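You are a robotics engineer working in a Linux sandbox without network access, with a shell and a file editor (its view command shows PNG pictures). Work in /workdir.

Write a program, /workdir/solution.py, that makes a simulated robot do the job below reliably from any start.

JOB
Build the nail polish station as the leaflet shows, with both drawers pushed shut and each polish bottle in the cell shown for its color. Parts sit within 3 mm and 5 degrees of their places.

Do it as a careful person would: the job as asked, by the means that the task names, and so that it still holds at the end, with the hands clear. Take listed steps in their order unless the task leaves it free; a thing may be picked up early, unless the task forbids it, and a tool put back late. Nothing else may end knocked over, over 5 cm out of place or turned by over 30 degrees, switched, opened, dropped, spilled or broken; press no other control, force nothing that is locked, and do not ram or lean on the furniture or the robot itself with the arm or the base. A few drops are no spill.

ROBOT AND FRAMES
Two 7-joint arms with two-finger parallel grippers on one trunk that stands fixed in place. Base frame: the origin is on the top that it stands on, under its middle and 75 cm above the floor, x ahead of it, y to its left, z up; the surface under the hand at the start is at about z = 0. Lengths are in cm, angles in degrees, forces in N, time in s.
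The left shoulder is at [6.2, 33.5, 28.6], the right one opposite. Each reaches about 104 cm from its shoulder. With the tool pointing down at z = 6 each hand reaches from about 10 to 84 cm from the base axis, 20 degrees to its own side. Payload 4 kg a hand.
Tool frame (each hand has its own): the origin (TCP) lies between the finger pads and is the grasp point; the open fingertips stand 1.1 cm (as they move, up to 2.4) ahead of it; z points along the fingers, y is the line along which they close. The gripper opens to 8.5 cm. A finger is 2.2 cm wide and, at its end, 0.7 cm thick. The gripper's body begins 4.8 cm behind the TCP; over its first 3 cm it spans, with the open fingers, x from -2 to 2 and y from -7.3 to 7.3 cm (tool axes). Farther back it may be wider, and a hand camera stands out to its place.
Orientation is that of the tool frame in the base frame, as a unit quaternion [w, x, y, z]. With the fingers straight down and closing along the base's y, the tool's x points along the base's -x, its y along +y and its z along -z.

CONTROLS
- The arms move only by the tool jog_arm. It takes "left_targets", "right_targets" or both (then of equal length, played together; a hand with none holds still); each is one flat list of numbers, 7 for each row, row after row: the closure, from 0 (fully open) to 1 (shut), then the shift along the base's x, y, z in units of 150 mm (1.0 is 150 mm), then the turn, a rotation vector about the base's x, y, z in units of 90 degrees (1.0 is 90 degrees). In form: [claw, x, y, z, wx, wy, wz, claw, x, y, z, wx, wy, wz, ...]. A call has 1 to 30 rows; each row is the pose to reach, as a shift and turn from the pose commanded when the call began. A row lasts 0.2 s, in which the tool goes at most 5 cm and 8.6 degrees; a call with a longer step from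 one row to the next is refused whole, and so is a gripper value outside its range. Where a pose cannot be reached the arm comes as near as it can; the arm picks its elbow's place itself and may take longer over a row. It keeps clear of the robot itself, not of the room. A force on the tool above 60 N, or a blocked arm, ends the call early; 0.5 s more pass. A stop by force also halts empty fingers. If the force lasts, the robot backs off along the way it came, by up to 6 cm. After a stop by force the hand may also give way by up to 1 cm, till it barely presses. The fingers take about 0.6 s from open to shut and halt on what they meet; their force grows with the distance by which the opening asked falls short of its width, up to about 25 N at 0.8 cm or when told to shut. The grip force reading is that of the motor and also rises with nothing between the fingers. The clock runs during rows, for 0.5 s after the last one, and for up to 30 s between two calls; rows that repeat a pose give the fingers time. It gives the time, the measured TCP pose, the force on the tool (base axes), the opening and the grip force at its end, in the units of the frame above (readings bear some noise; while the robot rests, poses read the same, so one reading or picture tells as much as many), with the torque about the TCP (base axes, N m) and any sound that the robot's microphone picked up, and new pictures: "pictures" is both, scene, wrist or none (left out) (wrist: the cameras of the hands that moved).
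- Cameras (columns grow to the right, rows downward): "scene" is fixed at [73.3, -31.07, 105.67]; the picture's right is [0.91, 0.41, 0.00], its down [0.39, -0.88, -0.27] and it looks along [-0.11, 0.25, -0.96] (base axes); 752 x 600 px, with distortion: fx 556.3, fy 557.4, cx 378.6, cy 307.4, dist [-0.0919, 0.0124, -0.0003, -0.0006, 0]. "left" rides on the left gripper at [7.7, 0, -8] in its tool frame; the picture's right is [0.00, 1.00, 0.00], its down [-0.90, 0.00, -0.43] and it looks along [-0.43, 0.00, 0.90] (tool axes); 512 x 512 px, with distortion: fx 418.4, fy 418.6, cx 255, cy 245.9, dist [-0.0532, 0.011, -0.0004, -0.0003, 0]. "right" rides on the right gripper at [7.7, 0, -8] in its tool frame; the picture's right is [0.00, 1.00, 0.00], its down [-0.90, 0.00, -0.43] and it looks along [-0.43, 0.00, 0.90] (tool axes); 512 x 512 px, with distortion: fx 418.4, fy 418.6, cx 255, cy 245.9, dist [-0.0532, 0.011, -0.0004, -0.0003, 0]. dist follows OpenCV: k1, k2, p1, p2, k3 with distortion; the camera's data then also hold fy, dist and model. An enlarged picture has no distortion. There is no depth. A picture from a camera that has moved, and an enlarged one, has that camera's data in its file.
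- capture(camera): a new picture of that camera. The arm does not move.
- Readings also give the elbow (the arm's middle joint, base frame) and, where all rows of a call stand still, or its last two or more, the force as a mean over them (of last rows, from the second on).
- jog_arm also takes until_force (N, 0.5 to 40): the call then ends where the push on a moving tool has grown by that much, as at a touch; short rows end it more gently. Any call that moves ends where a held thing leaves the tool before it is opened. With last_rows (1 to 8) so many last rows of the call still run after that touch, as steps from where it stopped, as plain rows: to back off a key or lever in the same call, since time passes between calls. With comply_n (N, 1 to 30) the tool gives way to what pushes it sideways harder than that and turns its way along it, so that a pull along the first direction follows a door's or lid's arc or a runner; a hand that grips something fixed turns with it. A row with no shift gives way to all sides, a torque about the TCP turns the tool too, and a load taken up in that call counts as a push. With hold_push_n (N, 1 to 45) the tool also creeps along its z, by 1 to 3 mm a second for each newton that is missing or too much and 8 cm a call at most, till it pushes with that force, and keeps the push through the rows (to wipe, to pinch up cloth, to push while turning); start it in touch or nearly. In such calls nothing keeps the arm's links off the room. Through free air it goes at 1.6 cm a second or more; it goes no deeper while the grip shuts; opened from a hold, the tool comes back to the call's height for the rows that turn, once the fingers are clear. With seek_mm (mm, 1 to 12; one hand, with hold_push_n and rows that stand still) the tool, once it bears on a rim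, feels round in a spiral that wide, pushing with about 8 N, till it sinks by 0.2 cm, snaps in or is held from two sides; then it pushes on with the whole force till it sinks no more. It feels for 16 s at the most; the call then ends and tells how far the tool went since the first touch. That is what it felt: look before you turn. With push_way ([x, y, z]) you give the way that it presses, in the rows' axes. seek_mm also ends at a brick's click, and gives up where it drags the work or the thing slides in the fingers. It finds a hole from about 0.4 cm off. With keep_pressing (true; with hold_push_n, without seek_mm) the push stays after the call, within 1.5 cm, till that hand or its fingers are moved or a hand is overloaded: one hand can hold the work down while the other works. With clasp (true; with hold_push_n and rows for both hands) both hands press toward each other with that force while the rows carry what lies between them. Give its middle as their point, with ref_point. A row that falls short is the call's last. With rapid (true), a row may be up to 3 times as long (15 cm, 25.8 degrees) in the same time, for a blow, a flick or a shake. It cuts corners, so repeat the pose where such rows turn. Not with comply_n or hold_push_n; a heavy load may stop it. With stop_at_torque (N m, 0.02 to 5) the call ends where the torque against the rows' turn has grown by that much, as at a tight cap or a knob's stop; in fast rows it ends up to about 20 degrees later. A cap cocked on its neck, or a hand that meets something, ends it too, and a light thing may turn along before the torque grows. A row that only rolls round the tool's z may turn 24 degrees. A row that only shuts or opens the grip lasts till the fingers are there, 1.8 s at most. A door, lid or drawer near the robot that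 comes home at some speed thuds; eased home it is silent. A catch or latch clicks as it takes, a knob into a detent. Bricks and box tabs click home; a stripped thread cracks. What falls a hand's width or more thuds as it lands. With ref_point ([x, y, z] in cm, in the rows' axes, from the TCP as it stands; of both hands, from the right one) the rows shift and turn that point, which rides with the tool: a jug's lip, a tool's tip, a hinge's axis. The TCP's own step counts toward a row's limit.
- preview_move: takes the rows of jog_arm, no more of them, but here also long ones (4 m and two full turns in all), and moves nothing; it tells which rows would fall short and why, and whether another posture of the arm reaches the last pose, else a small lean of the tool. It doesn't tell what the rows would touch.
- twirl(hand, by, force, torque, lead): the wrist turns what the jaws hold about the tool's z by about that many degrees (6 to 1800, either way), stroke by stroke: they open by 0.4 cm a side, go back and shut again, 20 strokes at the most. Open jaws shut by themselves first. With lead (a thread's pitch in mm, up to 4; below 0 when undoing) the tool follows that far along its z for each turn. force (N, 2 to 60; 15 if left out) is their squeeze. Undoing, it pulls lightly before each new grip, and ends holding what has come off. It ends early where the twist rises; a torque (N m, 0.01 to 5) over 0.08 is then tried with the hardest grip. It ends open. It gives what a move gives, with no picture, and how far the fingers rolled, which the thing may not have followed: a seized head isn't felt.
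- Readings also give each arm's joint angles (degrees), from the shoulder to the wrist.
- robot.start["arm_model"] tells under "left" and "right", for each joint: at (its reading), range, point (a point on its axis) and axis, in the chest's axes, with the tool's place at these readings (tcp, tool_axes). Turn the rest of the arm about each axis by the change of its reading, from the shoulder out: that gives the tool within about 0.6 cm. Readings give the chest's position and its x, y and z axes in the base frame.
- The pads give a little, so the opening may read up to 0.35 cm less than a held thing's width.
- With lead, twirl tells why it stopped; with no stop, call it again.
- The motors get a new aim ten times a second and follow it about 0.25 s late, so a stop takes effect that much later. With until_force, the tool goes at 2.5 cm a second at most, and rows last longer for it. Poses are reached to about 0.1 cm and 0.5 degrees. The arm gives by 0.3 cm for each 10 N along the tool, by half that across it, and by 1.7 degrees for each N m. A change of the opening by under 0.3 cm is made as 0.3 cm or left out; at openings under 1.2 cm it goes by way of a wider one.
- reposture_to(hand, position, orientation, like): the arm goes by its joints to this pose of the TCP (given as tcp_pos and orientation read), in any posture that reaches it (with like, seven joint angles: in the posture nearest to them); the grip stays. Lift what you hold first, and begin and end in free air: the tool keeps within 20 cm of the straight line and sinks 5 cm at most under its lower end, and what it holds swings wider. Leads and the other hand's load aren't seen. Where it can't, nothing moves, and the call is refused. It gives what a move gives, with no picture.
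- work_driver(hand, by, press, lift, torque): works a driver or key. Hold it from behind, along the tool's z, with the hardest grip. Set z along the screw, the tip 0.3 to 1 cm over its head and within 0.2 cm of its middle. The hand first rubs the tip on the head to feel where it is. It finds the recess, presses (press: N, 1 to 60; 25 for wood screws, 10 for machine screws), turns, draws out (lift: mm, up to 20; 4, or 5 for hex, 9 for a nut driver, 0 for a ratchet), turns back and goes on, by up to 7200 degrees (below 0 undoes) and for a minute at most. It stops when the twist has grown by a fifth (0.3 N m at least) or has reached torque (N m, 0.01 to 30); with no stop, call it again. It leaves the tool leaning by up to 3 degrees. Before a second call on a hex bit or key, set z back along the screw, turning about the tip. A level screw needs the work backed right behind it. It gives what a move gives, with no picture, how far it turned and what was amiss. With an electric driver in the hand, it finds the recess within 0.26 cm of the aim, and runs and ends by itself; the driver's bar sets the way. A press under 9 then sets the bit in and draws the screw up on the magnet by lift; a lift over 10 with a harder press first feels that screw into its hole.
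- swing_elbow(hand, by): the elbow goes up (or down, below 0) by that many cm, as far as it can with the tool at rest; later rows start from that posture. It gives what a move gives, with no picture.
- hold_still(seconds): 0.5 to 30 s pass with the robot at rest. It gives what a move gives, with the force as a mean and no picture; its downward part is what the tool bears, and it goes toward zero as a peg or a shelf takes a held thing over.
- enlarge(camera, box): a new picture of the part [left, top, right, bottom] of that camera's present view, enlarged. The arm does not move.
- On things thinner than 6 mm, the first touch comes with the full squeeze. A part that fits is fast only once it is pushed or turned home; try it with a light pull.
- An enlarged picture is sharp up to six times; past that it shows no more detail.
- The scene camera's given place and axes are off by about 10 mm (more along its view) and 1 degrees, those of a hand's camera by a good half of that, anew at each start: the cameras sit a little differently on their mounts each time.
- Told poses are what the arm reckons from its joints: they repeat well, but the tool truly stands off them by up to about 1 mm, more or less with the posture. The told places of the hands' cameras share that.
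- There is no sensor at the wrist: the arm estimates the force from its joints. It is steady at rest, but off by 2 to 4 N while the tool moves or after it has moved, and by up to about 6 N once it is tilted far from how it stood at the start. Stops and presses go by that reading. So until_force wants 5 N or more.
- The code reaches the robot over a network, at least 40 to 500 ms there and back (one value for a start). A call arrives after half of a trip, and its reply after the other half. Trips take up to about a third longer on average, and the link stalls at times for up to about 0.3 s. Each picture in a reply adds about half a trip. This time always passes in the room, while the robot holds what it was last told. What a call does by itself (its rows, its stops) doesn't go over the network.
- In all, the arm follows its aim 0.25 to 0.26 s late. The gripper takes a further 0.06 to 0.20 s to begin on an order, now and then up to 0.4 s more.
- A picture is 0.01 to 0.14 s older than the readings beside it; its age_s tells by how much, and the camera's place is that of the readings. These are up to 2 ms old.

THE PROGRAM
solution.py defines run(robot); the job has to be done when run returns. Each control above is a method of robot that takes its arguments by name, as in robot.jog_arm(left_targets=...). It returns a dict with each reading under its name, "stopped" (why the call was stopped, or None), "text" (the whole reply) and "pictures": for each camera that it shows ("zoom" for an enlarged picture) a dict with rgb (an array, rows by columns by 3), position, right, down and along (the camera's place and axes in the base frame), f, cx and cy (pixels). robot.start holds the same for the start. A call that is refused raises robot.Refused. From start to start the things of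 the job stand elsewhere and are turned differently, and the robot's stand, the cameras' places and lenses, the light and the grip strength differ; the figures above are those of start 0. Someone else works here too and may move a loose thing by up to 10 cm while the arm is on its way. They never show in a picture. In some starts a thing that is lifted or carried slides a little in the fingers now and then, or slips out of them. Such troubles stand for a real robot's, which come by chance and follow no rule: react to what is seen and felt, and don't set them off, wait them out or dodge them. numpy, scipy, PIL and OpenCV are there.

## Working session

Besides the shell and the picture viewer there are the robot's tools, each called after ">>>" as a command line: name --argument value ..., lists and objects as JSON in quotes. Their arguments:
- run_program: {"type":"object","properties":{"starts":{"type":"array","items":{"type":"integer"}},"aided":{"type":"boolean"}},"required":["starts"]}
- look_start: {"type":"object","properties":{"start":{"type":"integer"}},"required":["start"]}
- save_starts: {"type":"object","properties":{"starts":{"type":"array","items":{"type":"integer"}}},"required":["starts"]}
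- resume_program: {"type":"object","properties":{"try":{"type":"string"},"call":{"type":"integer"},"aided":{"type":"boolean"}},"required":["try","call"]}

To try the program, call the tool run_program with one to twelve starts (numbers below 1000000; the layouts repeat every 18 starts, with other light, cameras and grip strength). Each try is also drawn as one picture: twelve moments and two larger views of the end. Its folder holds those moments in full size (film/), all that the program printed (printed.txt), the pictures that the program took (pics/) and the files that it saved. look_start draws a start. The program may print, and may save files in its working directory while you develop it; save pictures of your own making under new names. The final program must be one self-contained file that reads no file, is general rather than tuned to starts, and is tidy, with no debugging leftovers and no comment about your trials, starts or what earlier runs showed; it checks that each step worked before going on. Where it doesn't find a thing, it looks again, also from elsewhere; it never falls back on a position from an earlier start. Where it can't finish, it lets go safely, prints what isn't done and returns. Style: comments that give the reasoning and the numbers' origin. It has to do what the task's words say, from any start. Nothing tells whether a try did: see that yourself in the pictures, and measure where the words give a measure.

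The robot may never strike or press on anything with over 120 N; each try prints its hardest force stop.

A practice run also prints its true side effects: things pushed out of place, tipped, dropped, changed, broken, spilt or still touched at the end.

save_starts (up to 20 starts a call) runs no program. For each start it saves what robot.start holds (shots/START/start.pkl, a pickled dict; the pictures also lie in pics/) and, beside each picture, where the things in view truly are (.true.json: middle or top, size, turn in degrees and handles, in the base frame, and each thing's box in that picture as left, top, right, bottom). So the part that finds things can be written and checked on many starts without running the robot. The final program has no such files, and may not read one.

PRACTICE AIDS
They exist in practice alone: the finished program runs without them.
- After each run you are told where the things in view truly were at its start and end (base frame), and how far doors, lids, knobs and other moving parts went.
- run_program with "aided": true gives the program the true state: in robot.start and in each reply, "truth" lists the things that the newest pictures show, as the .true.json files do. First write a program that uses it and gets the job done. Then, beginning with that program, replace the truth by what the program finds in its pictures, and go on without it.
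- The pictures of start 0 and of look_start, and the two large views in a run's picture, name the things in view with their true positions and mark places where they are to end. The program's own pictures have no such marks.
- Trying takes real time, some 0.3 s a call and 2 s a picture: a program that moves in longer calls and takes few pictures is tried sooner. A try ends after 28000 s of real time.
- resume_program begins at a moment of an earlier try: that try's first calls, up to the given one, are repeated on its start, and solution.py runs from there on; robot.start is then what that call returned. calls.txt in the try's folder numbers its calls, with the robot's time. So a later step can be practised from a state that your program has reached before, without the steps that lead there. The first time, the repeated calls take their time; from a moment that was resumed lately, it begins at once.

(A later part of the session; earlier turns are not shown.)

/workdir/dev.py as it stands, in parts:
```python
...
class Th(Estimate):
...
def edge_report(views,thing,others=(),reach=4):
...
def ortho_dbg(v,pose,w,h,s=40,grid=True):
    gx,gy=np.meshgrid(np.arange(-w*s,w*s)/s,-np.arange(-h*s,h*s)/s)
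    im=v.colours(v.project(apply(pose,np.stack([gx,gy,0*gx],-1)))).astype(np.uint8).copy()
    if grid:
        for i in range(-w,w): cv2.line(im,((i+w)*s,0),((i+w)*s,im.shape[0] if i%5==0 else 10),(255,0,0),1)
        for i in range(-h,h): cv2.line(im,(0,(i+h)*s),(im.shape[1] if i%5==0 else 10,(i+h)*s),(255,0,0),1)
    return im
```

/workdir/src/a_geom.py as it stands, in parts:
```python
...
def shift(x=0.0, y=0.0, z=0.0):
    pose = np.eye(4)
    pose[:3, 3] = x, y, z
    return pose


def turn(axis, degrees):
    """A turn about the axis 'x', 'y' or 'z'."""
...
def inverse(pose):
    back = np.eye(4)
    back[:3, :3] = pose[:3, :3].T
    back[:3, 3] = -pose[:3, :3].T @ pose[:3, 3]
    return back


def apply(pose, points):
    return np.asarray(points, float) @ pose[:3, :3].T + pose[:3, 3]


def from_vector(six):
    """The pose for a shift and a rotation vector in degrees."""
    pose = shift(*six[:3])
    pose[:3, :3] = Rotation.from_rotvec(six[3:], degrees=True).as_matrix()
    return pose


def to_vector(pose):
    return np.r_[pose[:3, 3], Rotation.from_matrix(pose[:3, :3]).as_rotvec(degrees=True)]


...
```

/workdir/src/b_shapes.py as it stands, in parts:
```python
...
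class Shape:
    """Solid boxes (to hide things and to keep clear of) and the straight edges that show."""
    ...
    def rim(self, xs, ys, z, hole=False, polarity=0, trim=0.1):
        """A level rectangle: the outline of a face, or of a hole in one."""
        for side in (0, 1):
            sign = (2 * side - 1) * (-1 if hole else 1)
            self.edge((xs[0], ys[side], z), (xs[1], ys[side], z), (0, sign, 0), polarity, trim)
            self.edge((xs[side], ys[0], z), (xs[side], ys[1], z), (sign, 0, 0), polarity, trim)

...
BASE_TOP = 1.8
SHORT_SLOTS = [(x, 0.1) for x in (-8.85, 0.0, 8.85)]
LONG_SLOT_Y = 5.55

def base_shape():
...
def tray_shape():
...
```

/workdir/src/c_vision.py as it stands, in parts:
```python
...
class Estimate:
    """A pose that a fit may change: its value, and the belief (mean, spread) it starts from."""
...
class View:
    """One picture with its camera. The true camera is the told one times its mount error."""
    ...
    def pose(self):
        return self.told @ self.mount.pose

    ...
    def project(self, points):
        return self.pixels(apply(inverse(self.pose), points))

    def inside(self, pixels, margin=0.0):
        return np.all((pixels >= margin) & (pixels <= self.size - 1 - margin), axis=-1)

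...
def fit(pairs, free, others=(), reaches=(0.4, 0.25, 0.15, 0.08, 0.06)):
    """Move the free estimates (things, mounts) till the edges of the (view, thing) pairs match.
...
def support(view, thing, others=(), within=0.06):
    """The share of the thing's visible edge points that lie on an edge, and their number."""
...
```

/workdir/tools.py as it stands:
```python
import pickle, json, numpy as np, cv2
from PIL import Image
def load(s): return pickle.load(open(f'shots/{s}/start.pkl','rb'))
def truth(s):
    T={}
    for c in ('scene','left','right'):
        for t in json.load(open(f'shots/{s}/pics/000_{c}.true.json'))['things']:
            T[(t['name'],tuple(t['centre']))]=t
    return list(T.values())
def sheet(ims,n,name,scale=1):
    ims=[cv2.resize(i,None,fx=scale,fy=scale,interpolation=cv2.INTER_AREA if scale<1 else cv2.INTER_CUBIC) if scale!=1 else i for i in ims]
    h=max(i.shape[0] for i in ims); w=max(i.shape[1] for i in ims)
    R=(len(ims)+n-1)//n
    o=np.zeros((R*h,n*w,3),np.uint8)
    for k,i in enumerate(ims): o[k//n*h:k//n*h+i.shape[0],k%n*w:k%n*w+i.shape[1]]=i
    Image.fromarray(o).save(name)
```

>>> run_program --starts '[0,1,4,5,6,10,11,13,15,17]' --aided true

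```text
start 0: the program ran to its end; ended at 74 s after 27 calls; force stops 0; side effects: none; picture: runs/006_start0/film.png
truly, at the start (base frame, cm): station base middle [51.5, -2.4, 0.9], turned -82.0 degrees; short panel middle [51.8, -43.0, 3.1], turned 90.0 degrees; short panel middle [51.8, -35.0, 3.1], turned 90.0 degrees; short panel middle [51.8, -27.0, 3.1], turned 90.0 degrees; long panel middle [43.5, -33.0, 3.1], turned 90.0 degrees; bamboo tray middle [38.2, 23.0, 2.8], turned 90.0 degrees; small drawer middle [51.7, 17.0, 2.7], turned 90.0 degrees; small drawer middle [53.0, 36.7, 2.6], turned 6.0 degrees; long divider middle [39.5, -33.0, 1.9], turned 90.0 degrees; short divider middle [51.8, -39.0, 1.9], turned 90.0 degrees; short divider middle [51.8, -31.0, 1.9], turned 90.0 degrees; short divider middle [51.8, -23.0, 1.9], turned 90.0 degrees; polish bottle middle [61.1, -27.3, 4.8], turned -125.0 degrees; polish bottle middle [61.5, 32.0, 4.4], turned 90.0 degrees; polish bottle middle [61.5, 20.0, 4.4], turned 90.0 degrees; polish bottle middle [52.8, -49.7, 3.6], turned -80.0 degrees
truly, at the end (base frame, cm): station base middle [51.5, -2.4, 0.9], turned -82.0 degrees; short panel middle [51.8, -43.0, 3.1], turned 90.0 degrees; short panel middle [51.8, -35.0, 3.1], turned 90.0 degrees; short panel middle [51.8, -27.0, 3.1], turned 90.0 degrees; long panel middle [43.5, -33.0, 3.1], turned 90.0 degrees; bamboo tray middle [38.2, 23.0, 2.8], turned 90.0 degrees; small drawer middle [51.7, 17.0, 2.7], turned 90.0 degrees; small drawer middle [53.0, 36.7, 2.6], turned 6.0 degrees; long divider middle [39.5, -33.0, 1.9], turned 90.0 degrees; short divider middle [51.8, -39.0, 1.9], turned 90.0 degrees; short divider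 middle [51.8, -31.0, 1.9], turned 90.0 degrees; short divider middle [51.8, -23.0, 1.9], turned 90.0 degrees; polish bottle middle [61.1, -27.3, 4.8], turned -125.0 degrees; polish bottle middle [61.5, 32.0, 4.4], turned 90.0 degrees; polish bottle middle [61.5, 20.0, 4.4], turned 90.0 degrees; polish bottle middle [52.8, -49.7, 3.6], turned -80.0 degrees
69

start 1: the program ran to its end; ended at 74 s after 27 calls; force stops 0; side effects: none; picture: runs/006_start1/film.png
truly, at the start (base frame, cm): station base middle [48.9, -4.7, 0.9], turned 70.0 degrees; short panel middle [81.2, -29.1, 3.1], turned 135.0 degrees; short panel middle [75.5, -23.5, 3.1], turned 135.0 degrees; short panel middle [69.9, -17.8, 3.1], turned 135.0 degrees; long panel middle [68.2, -27.9, 3.1], turned 135.0 degrees; bamboo tray middle [24.7, 8.1, 2.8], turned 137.0 degrees; small drawer middle [38.4, 13.9, 2.7], turned 137.0 degrees; small drawer middle [29.6, 22.1, 2.7], turned 137.0 degrees; long divider middle [65.4, -30.8, 1.9], turned 135.0 degrees; short divider middle [78.3, -26.3, 1.9], turned 135.0 degrees; short divider middle [72.7, -20.6, 1.9], turned 135.0 degrees; short divider middle [67.0, -15.0, 1.9], turned 135.0 degrees; polish bottle middle [78.6, -13.3, 4.8], turned 135.0 degrees; polish bottle middle [36.4, 32.6, 4.4], turned -125.0 degrees; polish bottle middle [46.2, 20.0, 4.4], turned -32.0 degrees; polish bottle middle [81.4, -35.0, 3.6], turned 139.0 degrees
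truly, at the end (base frame, cm): station base middle [48.9, -4.7, 0.9], turned 70.0 degrees; short panel middle [81.2, -29.1, 3.1], turned 135.0 degrees; short panel middle [75.5, -23.5, 3.1], turned 135.0 degrees; short panel middle [69.9, -17.8, 3.1], turned 135.0 degrees; long panel middle [68.2, -27.9, 3.1], turned 135.0 degrees; bamboo tray middle [24.7, 8.1, 2.8], turned 137.0 degrees; small drawer middle [38.4, 13.9, 2.7], turned 137.0 degrees; small drawer middle [29.6, 22.1, 2.7], turned 137.0 degrees; long divider middle [65.4, -30.8, 1.9], turned 135.0 degrees; short divider middle [78.3, -26.3, 1.9], turned 135.0 degrees; short divider middle [72.7, -20.6, 1.9], turned 135.0 degrees; short divider middle [67.0, -15.0, 1.9], turned 135.0 degrees; polish bottle middle [78.6, -13.3, 4.8], turned 135.0 degrees; polish bottle middle [36.4, 32.6, 4.4], turned -125.0 degrees; polish bottle middle [46.2, 20.0, 4.4], turned -32.0 degrees; polish bottle middle [81.4, -35.0, 3.6], turned 139.0 degrees
68

start 4: the program ran to its end; ended at 72 s after 27 calls; force stops 0; side effects: none; picture: runs/006_start4/film.png
truly, at the start (base frame, cm): station base middle [48.8, -5.1, 0.9], turned 25.0 degrees; short panel middle [81.2, -29.1, 3.1], turned 135.0 degrees; short panel middle [75.5, -23.5, 3.1], turned 135.0 degrees; short panel middle [69.9, -17.8, 3.1], turned 135.0 degrees; long panel middle [68.2, -27.9, 3.1], turned 135.0 degrees; bamboo tray middle [14.7, 7.8, 2.8], turned -47.0 degrees; small drawer middle [35.3, 11.8, 2.7], turned -101.0 degrees; small drawer middle [24.4, 27.9, 2.5], turned -142.0 degrees; long divider middle [65.4, -30.8, 1.9], turned 135.0 degrees; short divider middle [78.3, -26.3, 1.9], turned 135.0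 degrees; short divider middle [72.7, -20.6, 1.9], turned 135.0 degrees; short divider middle [67.0, -15.0, 1.9], turned 135.0 degrees; polish bottle middle [76.7, -9.8, 4.8], turned -130.0 degrees; polish bottle middle [32.2, 32.6, 4.4], turned -41.0 degrees; polish bottle middle [45.4, 23.9, 4.4], turned -152.0 degrees; polish bottle middle [83.7, -34.2, 3.6], turned 99.0 degrees
truly, at the end (base frame, cm): station base middle [48.8, -5.1, 0.9], turned 25.0 degrees; short panel middle [81.2, -29.1, 3.1], turned 135.0 degrees; short panel middle [75.5, -23.5, 3.1], turned 135.0 degrees; short panel middle [69.9, -17.8, 3.1], turned 135.0 degrees; long panel middle [68.2, -27.9, 3.1], turned 135.0 degrees; bamboo tray middle [14.7, 7.8, 2.8], turned -47.0 degrees; small drawer middle [35.3, 11.8, 2.7], turned -101.0 degrees; small drawer middle [24.4, 27.9, 2.5], turned -142.0 degrees; long divider middle [65.4, -30.8, 1.9], turned 135.0 degrees; short divider middle [78.3, -26.3, 1.9], turned 135.0 degrees; short divider middle [72.7, -20.6, 1.9], turned 135.0 degrees; short divider middle [67.0, -15.0, 1.9], turned 135.0 degrees; polish bottle middle [76.7, -9.8, 4.8], turned -130.0 degrees; polish bottle middle [32.2, 32.6, 4.4], turned -41.0 degrees; polish bottle middle [45.4, 23.9, 4.4], turned -152.0 degrees; polish bottle middle [83.7, -34.2, 3.6], turned 99.0 degrees
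72

start 5: the program ran to its end; ended at 79 s after 27 calls; force stops 0; side effects: none; picture: runs/006_start5/film.png
truly, at the start (base frame, cm): station base middle [47.6, -3.5, 0.9], turned 91.0 degrees; short panel middle [51.8, -43.0, 3.1], turned 90.0 degrees; short panel middle [51.8, -35.0, 3.1], turned 90.0 degrees; short panel middle [51.8, -27.0, 3.1], turned 90.0 degrees; long panel middle [43.5, -33.0, 3.1], turned 90.0 degrees; bamboo tray middle [35.7, 32.4, 2.8], turned -102.0 degrees; small drawer middle [51.7, 17.0, 2.7], turned 90.0 degrees; small drawer middle [51.7, 29.0, 2.7], turned 90.0 degrees; long divider middle [39.5, -33.0, 1.9], turned 90.0 degrees; short divider middle [51.8, -39.0, 1.9], turned 90.0 degrees; short divider middle [51.8, -31.0, 1.9], turned 90.0 degrees; short divider middle [51.8, -23.0, 1.9], turned 90.0 degrees; polish bottle middle [61.2, -30.0, 4.8], turned 90.0 degrees; polish bottle middle [64.2, 32.6, 4.4], turned 94.0 degrees; polish bottle middle [59.0, 39.1, 3.6], turned 140.0 degrees; polish bottle middle [61.2, -42.0, 4.8], turned 90.0 degrees
truly, at the end (base frame, cm): station base middle [47.6, -3.5, 0.9], turned 91.0 degrees; short panel middle [51.8, -43.0, 3.1], turned 90.0 degrees; short panel middle [51.8, -35.0, 3.1], turned 90.0 degrees; short panel middle [51.8, -27.0, 3.1], turned 90.0 degrees; long panel middle [43.5, -33.0, 3.1], turned 90.0 degrees; bamboo tray middle [35.7, 32.4, 2.8], turned -102.0 degrees; small drawer middle [51.7, 17.0, 2.7], turned 90.0 degrees; small drawer middle [51.7, 29.0, 2.7], turned 90.0 degrees; long divider middle [39.5, -33.0, 1.9], turned 90.0 degrees; short divider middle [51.8, -39.0, 1.9], turned 90.0 degrees; short divider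 middle [51.8, -31.0, 1.9], turned 90.0 degrees; short divider middle [51.8, -23.0, 1.9], turned 90.0 degrees; polish bottle middle [61.2, -30.0, 4.8], turned 90.0 degrees; polish bottle middle [64.2, 32.6, 4.4], turned 94.0 degrees; polish bottle middle [59.0, 39.1, 3.6], turned 140.0 degrees; polish bottle middle [61.2, -42.0, 4.8], turned 90.0 degrees
74

start 6: the program ran to its end; ended at 73 s after 27 calls; force stops 0; side effects: none; picture: runs/006_start6/film.png
truly, at the start (base frame, cm): station base middle [46.6, -1.2, 0.9], turned 35.0 degrees; short panel middle [74.1, -22.1, 3.1], turned 135.0 degrees; short panel middle [68.4, -16.4, 3.1], turned 135.0 degrees; short panel middle [62.8, -10.7, 3.1], turned 135.0 degrees; long panel middle [61.2, -20.9, 3.1], turned 135.0 degrees; bamboo tray middle [17.8, 15.0, 2.8], turned 135.0 degrees; small drawer middle [31.6, 20.3, 2.7], turned 135.0 degrees; small drawer middle [25.0, 30.5, 2.7], turned 126.0 degrees; long divider middle [58.3, -23.7, 1.9], turned 135.0 degrees; short divider middle [71.3, -19.2, 1.9], turned 135.0 degrees; short divider middle [65.6, -13.6, 1.9], turned 135.0 degrees; short divider middle [60.0, -7.9, 1.9], turned 135.0 degrees; polish bottle middle [71.6, -6.2, 4.8], turned 135.0 degrees; polish bottle middle [15.2, 32.7, 3.6], turned -27.0 degrees; polish bottle middle [39.7, 29.3, 4.4], turned 91.0 degrees; polish bottle middle [87.8, -21.4, 1.7], turned 43.0 degrees
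truly, at the end (base frame, cm): station base middle [46.6, -1.2, 0.9], turned 35.0 degrees; short panel middle [74.1, -22.1, 3.1], turned 135.0 degrees; short panel middle [68.4, -16.4, 3.1], turned 135.0 degrees; short panel middle [62.8, -10.7, 3.1], turned 135.0 degrees; long panel middle [61.2, -20.9, 3.1], turned 135.0 degrees; bamboo tray middle [17.8, 15.0, 2.8], turned 135.0 degrees; small drawer middle [31.6, 20.3, 2.7], turned 135.0 degrees; small drawer middle [25.0, 30.5, 2.7], turned 126.0 degrees; long divider middle [58.3, -23.7, 1.9], turned 135.0 degrees; short divider middle [71.3, -19.2, 1.9], turned 135.0 degrees; short divider middle [65.6, -13.6, 1.9], turned 135.0 degrees; short divider middle [60.0, -7.9, 1.9], turned 135.0 degrees; polish bottle middle [71.6, -6.2, 4.8], turned 135.0 degrees; polish bottle middle [15.2, 32.7, 3.6], turned -27.0 degrees; polish bottle middle [39.7, 29.3, 4.4], turned 91.0 degrees; polish bottle middle [87.8, -21.4, 1.7], turned 43.0 degrees
69

start 10: the program ran to its end; ended at 75 s after 27 calls; force stops 0; side effects: none; picture: runs/006_start10/film.png
truly, at the start (base frame, cm): station base middle [53.8, -3.7, 0.9], turned 150.0 degrees; short panel middle [81.2, -29.1, 3.1], turned 135.0 degrees; short panel middle [75.5, -23.5, 3.1], turned 135.0 degrees; short panel middle [69.9, -17.8, 3.1], turned 135.0 degrees; long panel middle [68.2, -27.9, 3.1], turned 135.0 degrees; bamboo tray middle [19.4, 5.6, 2.8], turned -131.0 degrees; small drawer middle [44.9, 21.5, 2.7], turned 143.0 degrees; small drawer middle [30.3, 21.8, 2.7], turned 135.0 degrees; long divider middle [65.4, -30.8, 1.9], turned 135.0 degrees; short divider middle [78.3, -26.3, 1.9], turned 135.0 degrees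; short divider middle [72.7, -20.6, 1.9], turned 135.0 degrees; short divider middle [67.0, -15.0, 1.9], turned 135.0 degrees; polish bottle middle [78.6, -13.3, 4.8], turned 135.0 degrees; polish bottle middle [16.4, 27.1, 1.7], turned -135.0 degrees; polish bottle middle [28.7, 33.8, 3.6], turned 99.0 degrees; polish bottle middle [87.1, -21.8, 4.8], turned 135.0 degrees
truly, at the end (base frame, cm): station base middle [53.8, -3.7, 0.9], turned 150.0 degrees; short panel middle [81.2, -29.1, 3.1], turned 135.0 degrees; short panel middle [75.5, -23.5, 3.1], turned 135.0 degrees; short panel middle [69.9, -17.8, 3.1], turned 135.0 degrees; long panel middle [68.2, -27.9, 3.1], turned 135.0 degrees; bamboo tray middle [19.4, 5.6, 2.8], turned -131.0 degrees; small drawer middle [44.9, 21.5, 2.7], turned 143.0 degrees; small drawer middle [30.3, 21.8, 2.7], turned 135.0 degrees; long divider middle [65.4, -30.8, 1.9], turned 135.0 degrees; short divider middle [78.3, -26.3, 1.9], turned 135.0 degrees; short divider middle [72.7, -20.6, 1.9], turned 135.0 degrees; short divider middle [67.0, -15.0, 1.9], turned 135.0 degrees; polish bottle middle [78.6, -13.3, 4.8], turned 135.0 degrees; polish bottle middle [16.4, 27.1, 1.7], turned -135.0 degrees; polish bottle middle [28.7, 33.8, 3.6], turned 99.0 degrees; polish bottle middle [87.1, -21.8, 4.8], turned 135.0 degrees
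70

start 11: the program ran to its end; ended at 79 s after 27 calls; force stops 0; side effects: none; picture: runs/006_start11/film.png
truly, at the start (base frame, cm): station base middle [44.7, 3.3, 0.9], turned -13.0 degrees; short panel middle [74.1, -22.1, 3.1], turned 135.0 degrees; short panel middle [68.4, -16.4, 3.1], turned 135.0 degrees; short panel middle [62.8, -10.7, 3.1], turned 135.0 degrees; long panel middle [61.2, -20.9, 3.1], turned 135.0 degrees; bamboo tray middle [17.8, 15.0, 2.8], turned 135.0 degrees; small drawer middle [31.6, 20.3, 2.7], turned 135.0 degrees; small drawer middle [23.1, 28.8, 2.7], turned 135.0 degrees; long divider middle [58.3, -23.7, 1.9], turned 135.0 degrees; short divider middle [71.3, -19.2, 1.9], turned 135.0 degrees; short divider middle [65.6, -13.6, 1.9], turned 135.0 degrees; short divider middle [60.0, -7.9, 1.9], turned 135.0 degrees; polish bottle middle [71.6, -6.2, 4.8], turned 135.0 degrees; polish bottle middle [27.9, 37.8, 4.4], turned 135.0 degrees; polish bottle middle [22.6, 42.7, 3.6], turned -109.0 degrees; polish bottle middle [82.5, -20.3, 3.6], turned -79.0 degrees
truly, at the end (base frame, cm): station base middle [44.7, 3.3, 0.9], turned -13.0 degrees; short panel middle [74.1, -22.1, 3.1], turned 135.0 degrees; short panel middle [68.4, -16.4, 3.1], turned 135.0 degrees; short panel middle [62.8, -10.7, 3.1], turned 135.0 degrees; long panel middle [61.2, -20.9, 3.1], turned 135.0 degrees; bamboo tray middle [17.8, 15.0, 2.8], turned 135.0 degrees; small drawer middle [31.6, 20.3, 2.7], turned 135.0 degrees; small drawer middle [23.1, 28.8, 2.7], turned 135.0 degrees; long divider middle [58.3, -23.7, 1.9], turned 135.0 degrees; short divider middle [71.3, -19.2, 1.9], turned 135.0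 degrees; short divider middle [65.6, -13.6, 1.9], turned 135.0 degrees; short divider middle [60.0, -7.9, 1.9], turned 135.0 degrees; polish bottle middle [71.6, -6.2, 4.8], turned 135.0 degrees; polish bottle middle [27.9, 37.8, 4.4], turned 135.0 degrees; polish bottle middle [22.6, 42.7, 3.6], turned -109.0 degrees; polish bottle middle [82.5, -20.3, 3.6], turned -79.0 degrees
75

start 13: the program ran to its end; ended at 73 s after 27 calls; force stops 0; side effects: none; picture: runs/006_start13/film.png
truly, at the start (base frame, cm): station base middle [46.0, -5.4, 0.9], turned -24.0 degrees; short panel middle [51.8, -43.0, 3.1], turned 90.0 degrees; short panel middle [51.8, -35.0, 3.1], turned 90.0 degrees; short panel middle [51.8, -27.0, 3.1], turned 90.0 degrees; long panel middle [43.5, -33.0, 3.1], turned 90.0 degrees; bamboo tray middle [32.0, 29.3, 2.8], turned -177.0 degrees; small drawer middle [51.7, 17.0, 2.7], turned 90.0 degrees; small drawer middle [49.3, 33.5, 2.7], turned -91.0 degrees; long divider middle [39.5, -33.0, 1.9], turned 90.0 degrees; short divider middle [51.8, -39.0, 1.9], turned 90.0 degrees; short divider middle [51.8, -31.0, 1.9], turned 90.0 degrees; short divider middle [51.8, -23.0, 1.9], turned 90.0 degrees; polish bottle middle [61.2, -30.0, 4.8], turned 90.0 degrees; polish bottle middle [61.9, 40.6, 1.7], turned 1.0 degrees; polish bottle middle [63.1, 17.4, 4.4], turned 147.0 degrees; polish bottle middle [51.3, -52.5, 1.7], turned -1.0 degrees
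truly, at the end (base frame, cm): station base middle [46.0, -5.4, 0.9], turned -24.0 degrees; short panel middle [51.8, -43.0, 3.1], turned 90.0 degrees; short panel middle [51.8, -35.0, 3.1], turned 90.0 degrees; short panel middle [51.8, -27.0, 3.1], turned 90.0 degrees; long panel middle [43.5, -33.0, 3.1], turned 90.0 degrees; bamboo tray middle [32.0, 29.3, 2.8], turned -177.0 degrees; small drawer middle [51.7, 17.0, 2.7], turned 90.0 degrees; small drawer middle [49.3, 33.5, 2.7], turned -91.0 degrees; long divider middle [39.5, -33.0, 1.9], turned 90.0 degrees; short divider middle [51.8, -39.0, 1.9], turned 90.0 degrees; short divider middle [51.8, -31.0, 1.9], turned 90.0 degrees; short divider middle [51.8, -23.0, 1.9], turned 90.0 degrees; polish bottle middle [61.2, -30.0, 4.8], turned 90.0 degrees; polish bottle middle [61.9, 40.6, 1.7], turned 1.0 degrees; polish bottle middle [63.1, 17.4, 4.4], turned 147.0 degrees; polish bottle middle [51.3, -52.5, 1.7], turned -1.0 degrees
68

start 15: the program ran to its end; ended at 73 s after 27 calls; force stops 0; side effects: none; picture: runs/006_start15/film.png
truly, at the start (base frame, cm): station base middle [57.8, 0.8, 0.9], turned 70.0 degrees; short panel middle [81.2, -29.1, 3.1], turned 135.0 degrees; short panel middle [75.5, -23.5, 3.1], turned 135.0 degrees; short panel middle [69.9, -17.8, 3.1], turned 135.0 degrees; long panel middle [68.2, -27.9, 3.1], turned 135.0 degrees; bamboo tray middle [18.5, 9.8, 2.8], turned 145.0 degrees; small drawer middle [37.9, 16.4, 2.7], turned -39.0 degrees; small drawer middle [30.3, 22.2, 2.7], turned 140.0 degrees; long divider middle [65.4, -30.8, 1.9], turned 135.0 degrees; short divider middle [78.3, -26.3, 1.9], turned 135.0 degrees; short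 divider middle [72.7, -20.6, 1.9], turned 135.0 degrees; short divider middle [67.0, -15.0, 1.9], turned 135.0 degrees; polish bottle middle [85.4, -16.0, 4.8], turned 58.0 degrees; polish bottle middle [24.7, 35.4, 1.7], turned -126.0 degrees; polish bottle middle [43.5, 24.0, 4.4], turned 140.0 degrees; polish bottle middle [87.1, -21.8, 4.8], turned 135.0 degrees
truly, at the end (base frame, cm): station base middle [57.8, 0.8, 0.9], turned 70.0 degrees; short panel middle [81.2, -29.1, 3.1], turned 135.0 degrees; short panel middle [75.5, -23.5, 3.1], turned 135.0 degrees; short panel middle [69.9, -17.8, 3.1], turned 135.0 degrees; long panel middle [68.2, -27.9, 3.1], turned 135.0 degrees; bamboo tray middle [18.5, 9.8, 2.8], turned 145.0 degrees; small drawer middle [37.9, 16.4, 2.7], turned -39.0 degrees; small drawer middle [30.3, 22.2, 2.7], turned 140.0 degrees; long divider middle [65.4, -30.8, 1.9], turned 135.0 degrees; short divider middle [78.3, -26.3, 1.9], turned 135.0 degrees; short divider middle [72.7, -20.6, 1.9], turned 135.0 degrees; short divider middle [67.0, -15.0, 1.9], turned 135.0 degrees; polish bottle middle [85.4, -16.0, 4.8], turned 58.0 degrees; polish bottle middle [24.7, 35.4, 1.7], turned -126.0 degrees; polish bottle middle [43.5, 24.0, 4.4], turned 140.0 degrees; polish bottle middle [87.1, -21.8, 4.8], turned 135.0 degrees
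69

start 17: the program ran to its end; ended at 73 s after 27 calls; force stops 0; side effects: none; picture: runs/006_start17/film.png
truly, at the start (base frame, cm): station base middle [49.5, -2.6, 0.9], turned 20.0 degrees; short panel middle [51.8, -43.0, 3.1], turned 90.0 degrees; short panel middle [51.8, -35.0, 3.1], turned 90.0 degrees; short panel middle [51.8, -27.0, 3.1], turned 90.0 degrees; long panel middle [43.5, -33.0, 3.1], turned 90.0 degrees; bamboo tray middle [38.2, 23.0, 2.8], turned 90.0 degrees; small drawer middle [51.7, 17.0, 2.7], turned 90.0 degrees; small drawer middle [52.3, 36.7, 2.6], turned 22.0 degrees; long divider middle [39.5, -33.0, 1.9], turned 90.0 degrees; short divider middle [51.8, -39.0, 1.9], turned 90.0 degrees; short divider middle [51.8, -31.0, 1.9], turned 90.0 degrees; short divider middle [51.8, -23.0, 1.9], turned 90.0 degrees; polish bottle middle [61.2, -30.0, 4.8], turned 90.0 degrees; polish bottle middle [61.5, 32.0, 4.4], turned 90.0 degrees; polish bottle middle [61.5, 20.0, 4.4], turned 90.0 degrees; polish bottle middle [43.2, -45.1, 4.8], turned 36.0 degrees
truly, at the end (base frame, cm): station base middle [49.5, -2.6, 0.9], turned 20.0 degrees; short panel middle [51.8, -43.0, 3.1], turned 90.0 degrees; short panel middle [51.8, -35.0, 3.1], turned 90.0 degrees; short panel middle [51.8, -27.0, 3.1], turned 90.0 degrees; long panel middle [43.5, -33.0, 3.1], turned 90.0 degrees; bamboo tray middle [38.2, 23.0, 2.8], turned 90.0 degrees; small drawer middle [51.7, 17.0, 2.7], turned 90.0 degrees; small drawer middle [52.3, 36.7, 2.6], turned 22.0 degrees; long divider middle [39.5, -33.0, 1.9], turned 90.0 degrees; short divider middle [51.8, -39.0, 1.9], turned 90.0 degrees; short divider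 middle [51.8, -31.0, 1.9], turned 90.0 degrees; short divider middle [51.8, -23.0, 1.9], turned 90.0 degrees; polish bottle middle [61.2, -30.0, 4.8], turned 90.0 degrees; polish bottle middle [61.5, 32.0, 4.4], turned 90.0 degrees; polish bottle middle [61.5, 20.0, 4.4], turned 90.0 degrees; polish bottle middle [43.2, -45.1, 4.8], turned 36.0 degrees
67
```

```bash
cd /workdir; ls runs
```

```text
002_start1
003_start0
004_start0
005_start0
006_start0
006_start1
006_start10
006_start11
006_start13
006_start15
006_start17
006_start4
006_start5
006_start6
```

```bash
cd /workdir
python3 -c "
from tools import *
S=[0,1,4,5,6,10,11,13,15,17]
L={s:pickle.load(open(f'runs/006_start{s}/log.pkl','rb')) for s in S}
sheet([L[s][0]['pic']['rgb'][:480] for s in S[1:]],3,'v/a.png',.8)
"
```

```text
(no output)
```

View /workdir/v/a.png

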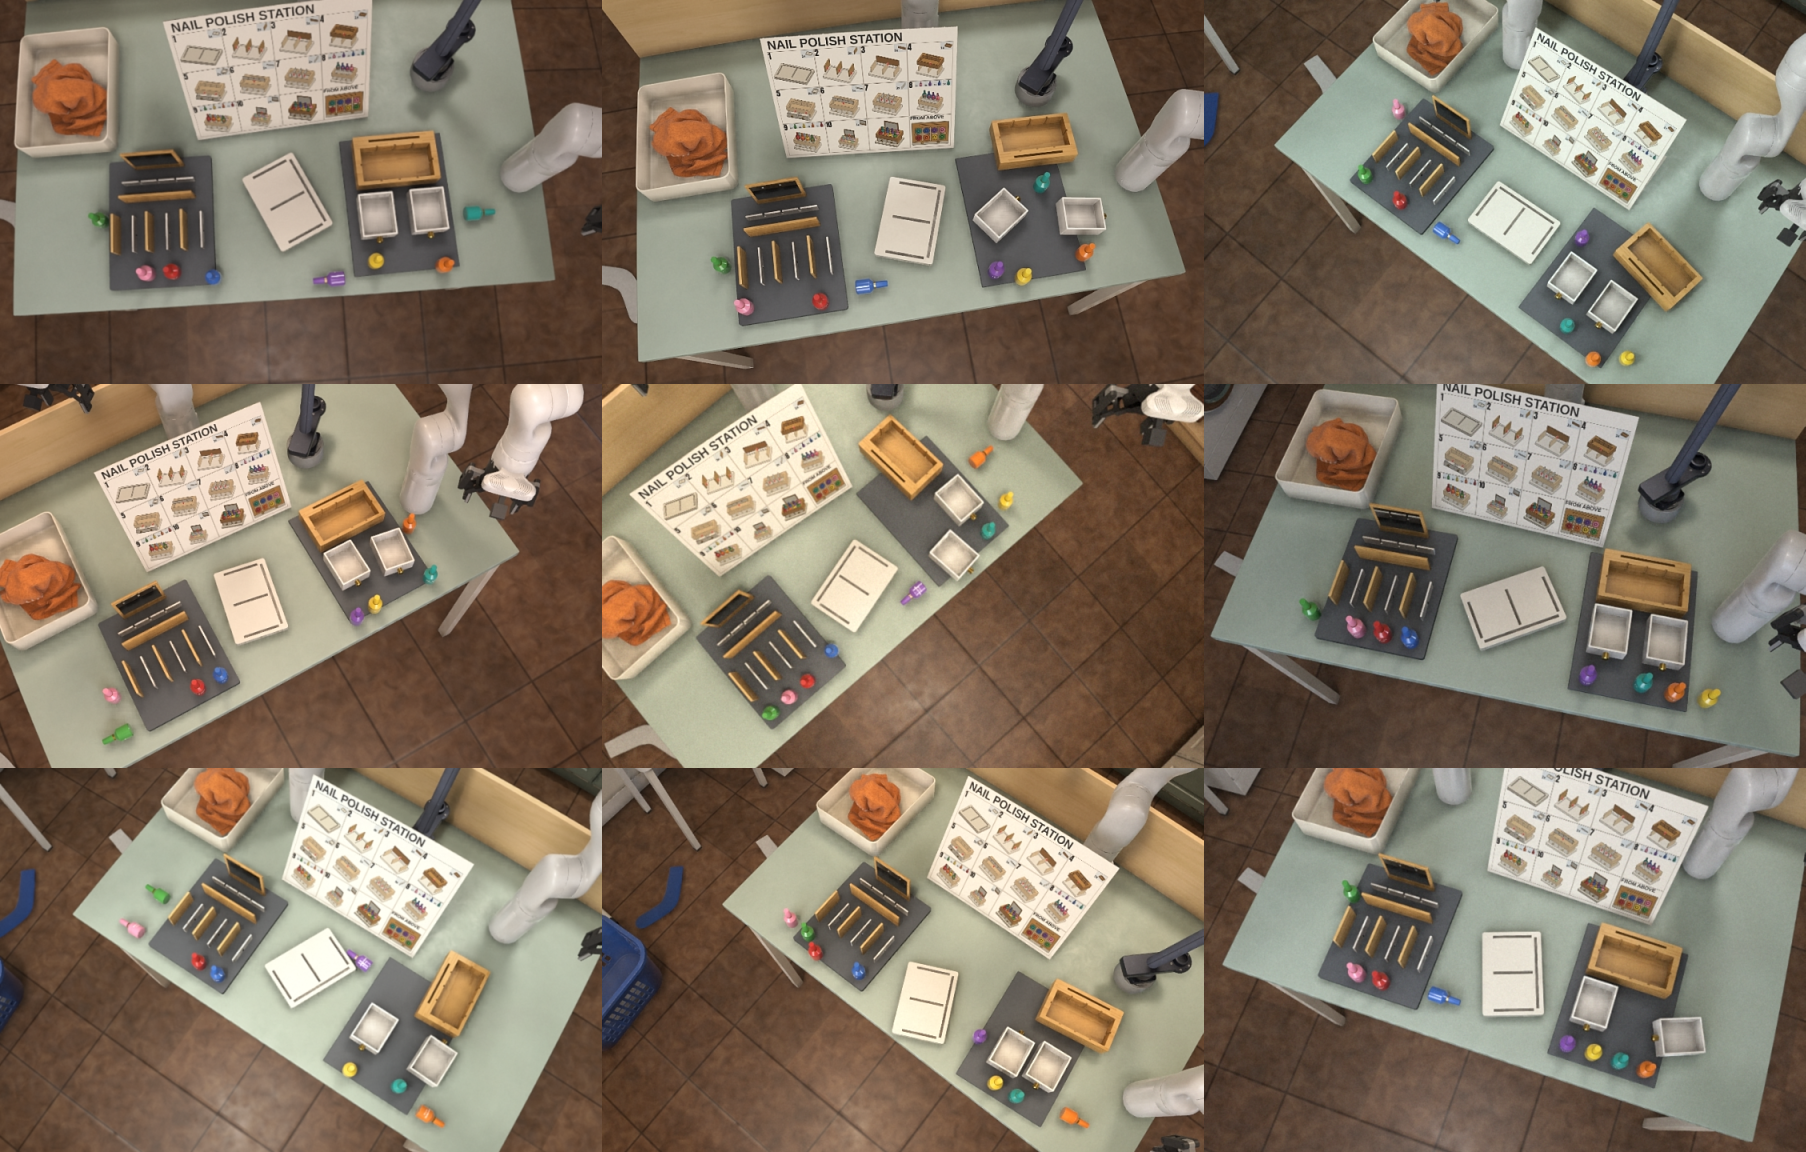

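```bash
cd /workdir; python3 - <<'E'
import re
s=open('src/b_shapes.py').read()
s=s.replace("SHORT_SLOTS = [(x, 0.1) for x in (-8.85, 0.0, 8.85)]\nLONG_SLOT_Y = 5.55","SHORT_SLOTS = [(x, 0.15) for x in (-8.8, 0.0, 8.8)]\nLONG_SLOT_Y = 5.56")
open('src/b_shapes.py','w').write(s)
E
cat > t5.py <<'E'
from dev import *
S=[0,1,4,5,6,10,11,13,15,17]; out={}
ims=[]
for s in S:
    L=pickle.load(open(f'runs/006_start{s}/log.pkl','rb')); tr=truth(s)
    m=Estimate(np.eye(4),[1,1,1.5,1,1,1]); V=[View(l['pic'],m) for l in L[:7]]
    th=[]
    for t in tr:
        if t['name']=='station base': th.append(Th(base_shape(),shift(*t['centre'][:2],0)@turn('z',t['yaw']),[.03,.03,.001,.001,.001,.3]))
        if t['name']=='bamboo tray': th.append(Th(tray_shape(),shift(*t['centre'][:2],.8)@turn('z',t['yaw']),[.03,.03,.001,.001,.001,.3]))
        if t['name']=='long panel':
            RK=shift(*t['centre'][:2],0)@turn('z',t['yaw'])@shift(0,-5.5,0)
            sh=Shape([[(-12.5,12.5),(-15.5,15.5),(0,1.2)]]); sh.rim((-12.5,12.5),(-15.5,15.5),1.2,trim=1,polarity=-1); th.append(Th(sh,RK,[.03,.03,.001,.001,.001,.1]))
    # coarse: brute force image shift
    best=max(((sum(support(V[0],t,within=.25)[0] for t in th) if not setattr(m,'pose',from_vector([0,0,dz,a,b,0])) else 0,a,b,dz) for a in np.arange(-1.8,1.9,.2) for b in np.arange(-1.8,1.9,.2) for dz in(0,)))
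    m.pose=from_vector([0,0,best[3],best[1],best[2],0])
    fit([(V[0],t) for t in th],[m],reaches=(1.5,1.2,1,.8,.6,.4,.3))
    fit([(v,t) for v in V[1:] for t in th],[m]+th)
    print(s,to_vector(m.pose),[round(support(V[0],t,within=.1)[0],2) for t in th])
    out[s]=(m.pose,RK)
    if s in(5,13,17,4,15,11): ims.append(ortho_dbg(V[0],RK@shift(30,15,0),60,35,5))
pickle.dump(out,open('scene_mounts.pkl','wb'))
sheet(ims,3,'v/a.png')
E
python3 t5.py
```

```text
0 [ 0.261  0.063 -3.11  -0.777  0.352  0.421] [1.0, 0.89, 0.98]
1 [-1.584  0.946  0.554 -0.183  0.598  0.75 ] [1.0, 0.82, 0.98]
4 [-0.647 -0.185  0.765  0.331  0.265  1.095] [1.0, 0.83, 0.98]
5 [-0.405  0.647  0.926  0.52  -0.08  -0.519] [1.0, 0.53, 0.97]
6 [ 0.035 -0.043 -0.43  -0.711 -0.404  0.452] [1.0, 0.67, 0.99]
10 [-0.733  0.565  1.684 -1.004  1.596  0.294] [1.0, 0.87, 0.99]
11 [ 0.849  0.282 -0.082 -0.118 -0.603  0.037] [1.0, 0.35, 0.98]
13 [ 0.367  0.258 -1.544  0.636  0.367  0.685] [1.0, 0.52, 0.97]
15 [-0.298 -0.015 -0.7    0.533 -0.055 -0.594] [1.0, 0.49, 0.98]
17 [ 0.743 -0.116  1.594 -0.975  0.025 -0.674] [1.0, 0.42, 0.97]
```

View /workdir/v/a.png

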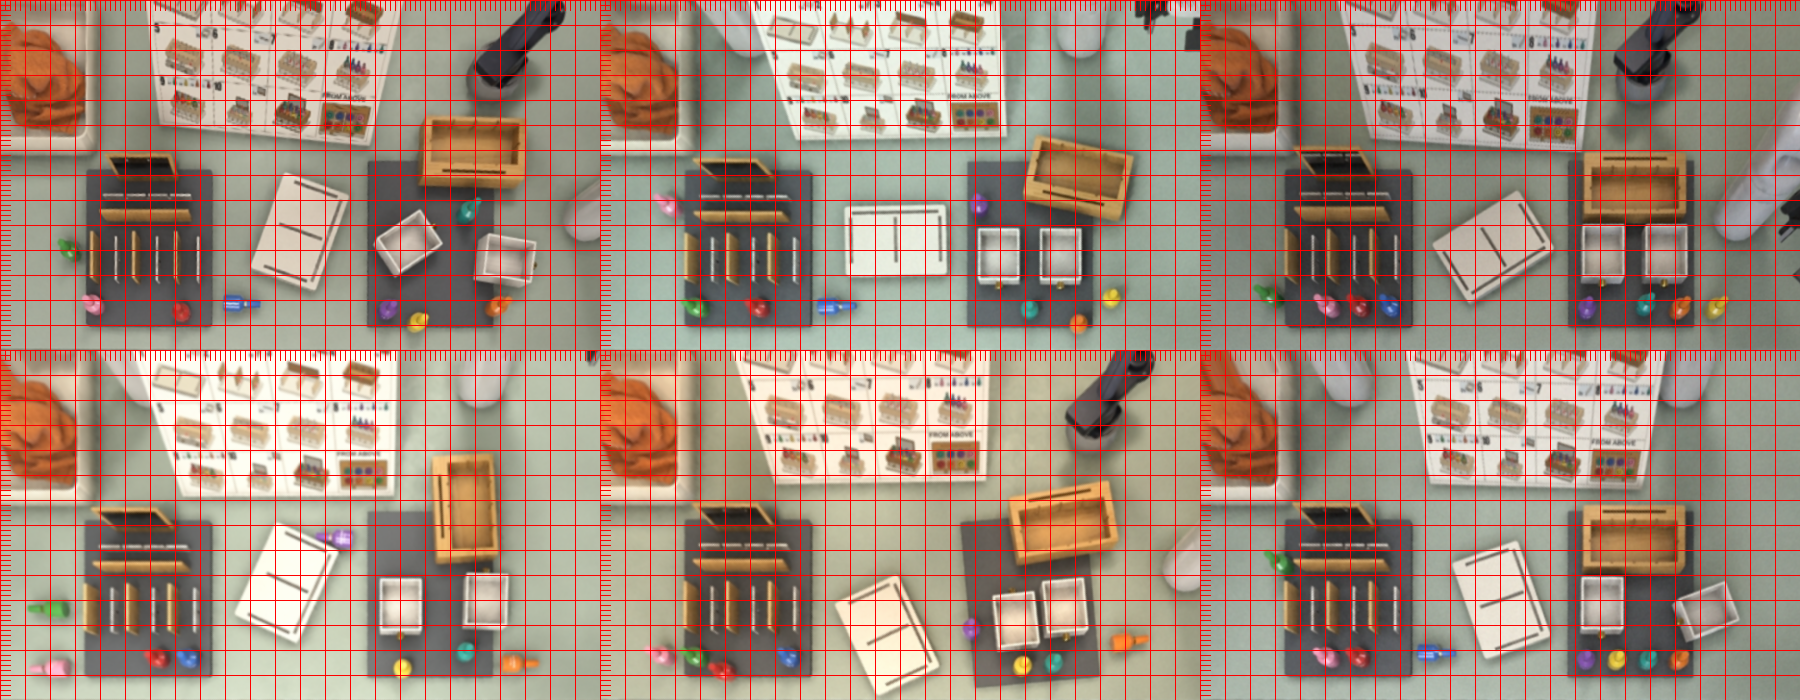

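```bash
cd /workdir; cat > t6.py <<'E'
from dev import *
from scipy.optimize import least_squares
M=pickle.load(open('scene_mounts.pkl','rb'))
# corners read off the contact sheet (tl,tr,br,bl), sheet offset, scale .8
C={4:([(760,39),(957,27),(954,148),(787,157)],(602,0)),5:([(1534,29),(1686,119),(1631,209),(1499,127)],(1204,0)),13:([(313,775),(473,864),(427,956),(281,880)],(0,768)),15:([(966,776),(1119,869),(1053,957),(926,876)],(602,768)),6:([(94,472),(261,403),(290,507),(136,572)],(0,384))}
V={s:View(pickle.load(open(f'runs/006_start{s}/log.pkl','rb'))[0]['pic'],Estimate(M[s][0],[1]*6)) for s in M}
def P(p,i,s): return M[s][1]@shift(p[4+3*i],p[5+3*i],p[3])@turn('z',p[6+3*i])@turn('x',p[2])
def res(p):
    w,h=p[:2]; K=np.array([[-w/2,h,0],[w/2,h,0],[w/2,0,0],[-w/2,0,0]])
    return np.concatenate([(V[s].project(apply(P(p,i,s),K))-(np.array(c)-o)/.8).ravel() for i,(s,(c,o)) in enumerate(C.items())])
r=least_squares(res,[42,30,30,0]+[25,22,0]*5); print(r.x,np.abs(r.fun).max())
ims=[]
for i,s in enumerate(C):
    w,h=r.x[:2]; sh=Shape([[(-w/2,w/2),(0,h),(-.3,0)]],.5); sh.rim((-w/2,w/2),(0,h),0,polarity=1)
    t=Th(sh,P(r.x,i,s),[1,1,1,2,2,2]); L=pickle.load(open(f'runs/006_start{s}/log.pkl','rb')); W=[View(l['pic'],V[s].mount) for l in L[1:7]]
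    fit([(v,t) for v in W],[t]); print(s,to_vector(inverse(M[s][1])@t.pose))
    if i==0: edge_report(W,t)
    v=max(W,key=lambda v:v.inside(v.project(apply(t.pose,[[9,0,0],[21,0,0],[9,10,0],[21,10,0]]))).sum())
    ims.append(ortho_dbg(v,t.pose@shift(15,5,0),6,5,40,i==0))
# basket: rectify on its rim at trial heights
for s in (4,13,5):
    ims.append(ortho_dbg(V[s],M[s][1]@shift(-25,35,11),20,20,10))
sheet(ims,4,'v/a.png')
E
python3 t6.py
```

```text
[42.518 28.773 57.716  1.415 22.867 22.567 -5.731 30.605 21.997  2.287 28.777 21.013  2.887 26.142 23.417  1.751 24.504 21.797 -4.32 ] 9.03053095944972
4 [22.776 22.051  1.735 53.517 -3.736 -5.313]
(((-21.259, 0.0, 0.0), (21.259, 0.0, 0.0)), (0.0, -1.0, 0.0)) -0.001 [-0.  0.]
(((-21.259, 0.0, 0.0), (-21.259, 28.773, 0.0)), (-1.0, 0.0, 0.0)) -0.148 [-0.15]
(((-21.259, 28.773, 0.0), (21.259, 28.773, 0.0)), (0.0, 1.0, 0.0)) -0.000 [ 0. -0.]
(((21.259, 0.0, 0.0), (21.259, 28.773, 0.0)), (1.0, 0.0, 0.0)) -0.116 [-0.12]
5 [30.478 22.751  0.044 57.242  0.832  2.272]
13 [28.455 20.848  1.626 57.909  1.814  2.087]
15 [25.911 23.677  1.296 57.113  0.704  0.864]
6 [24.818 21.196  2.794 58.824 -0.91  -2.232]
```

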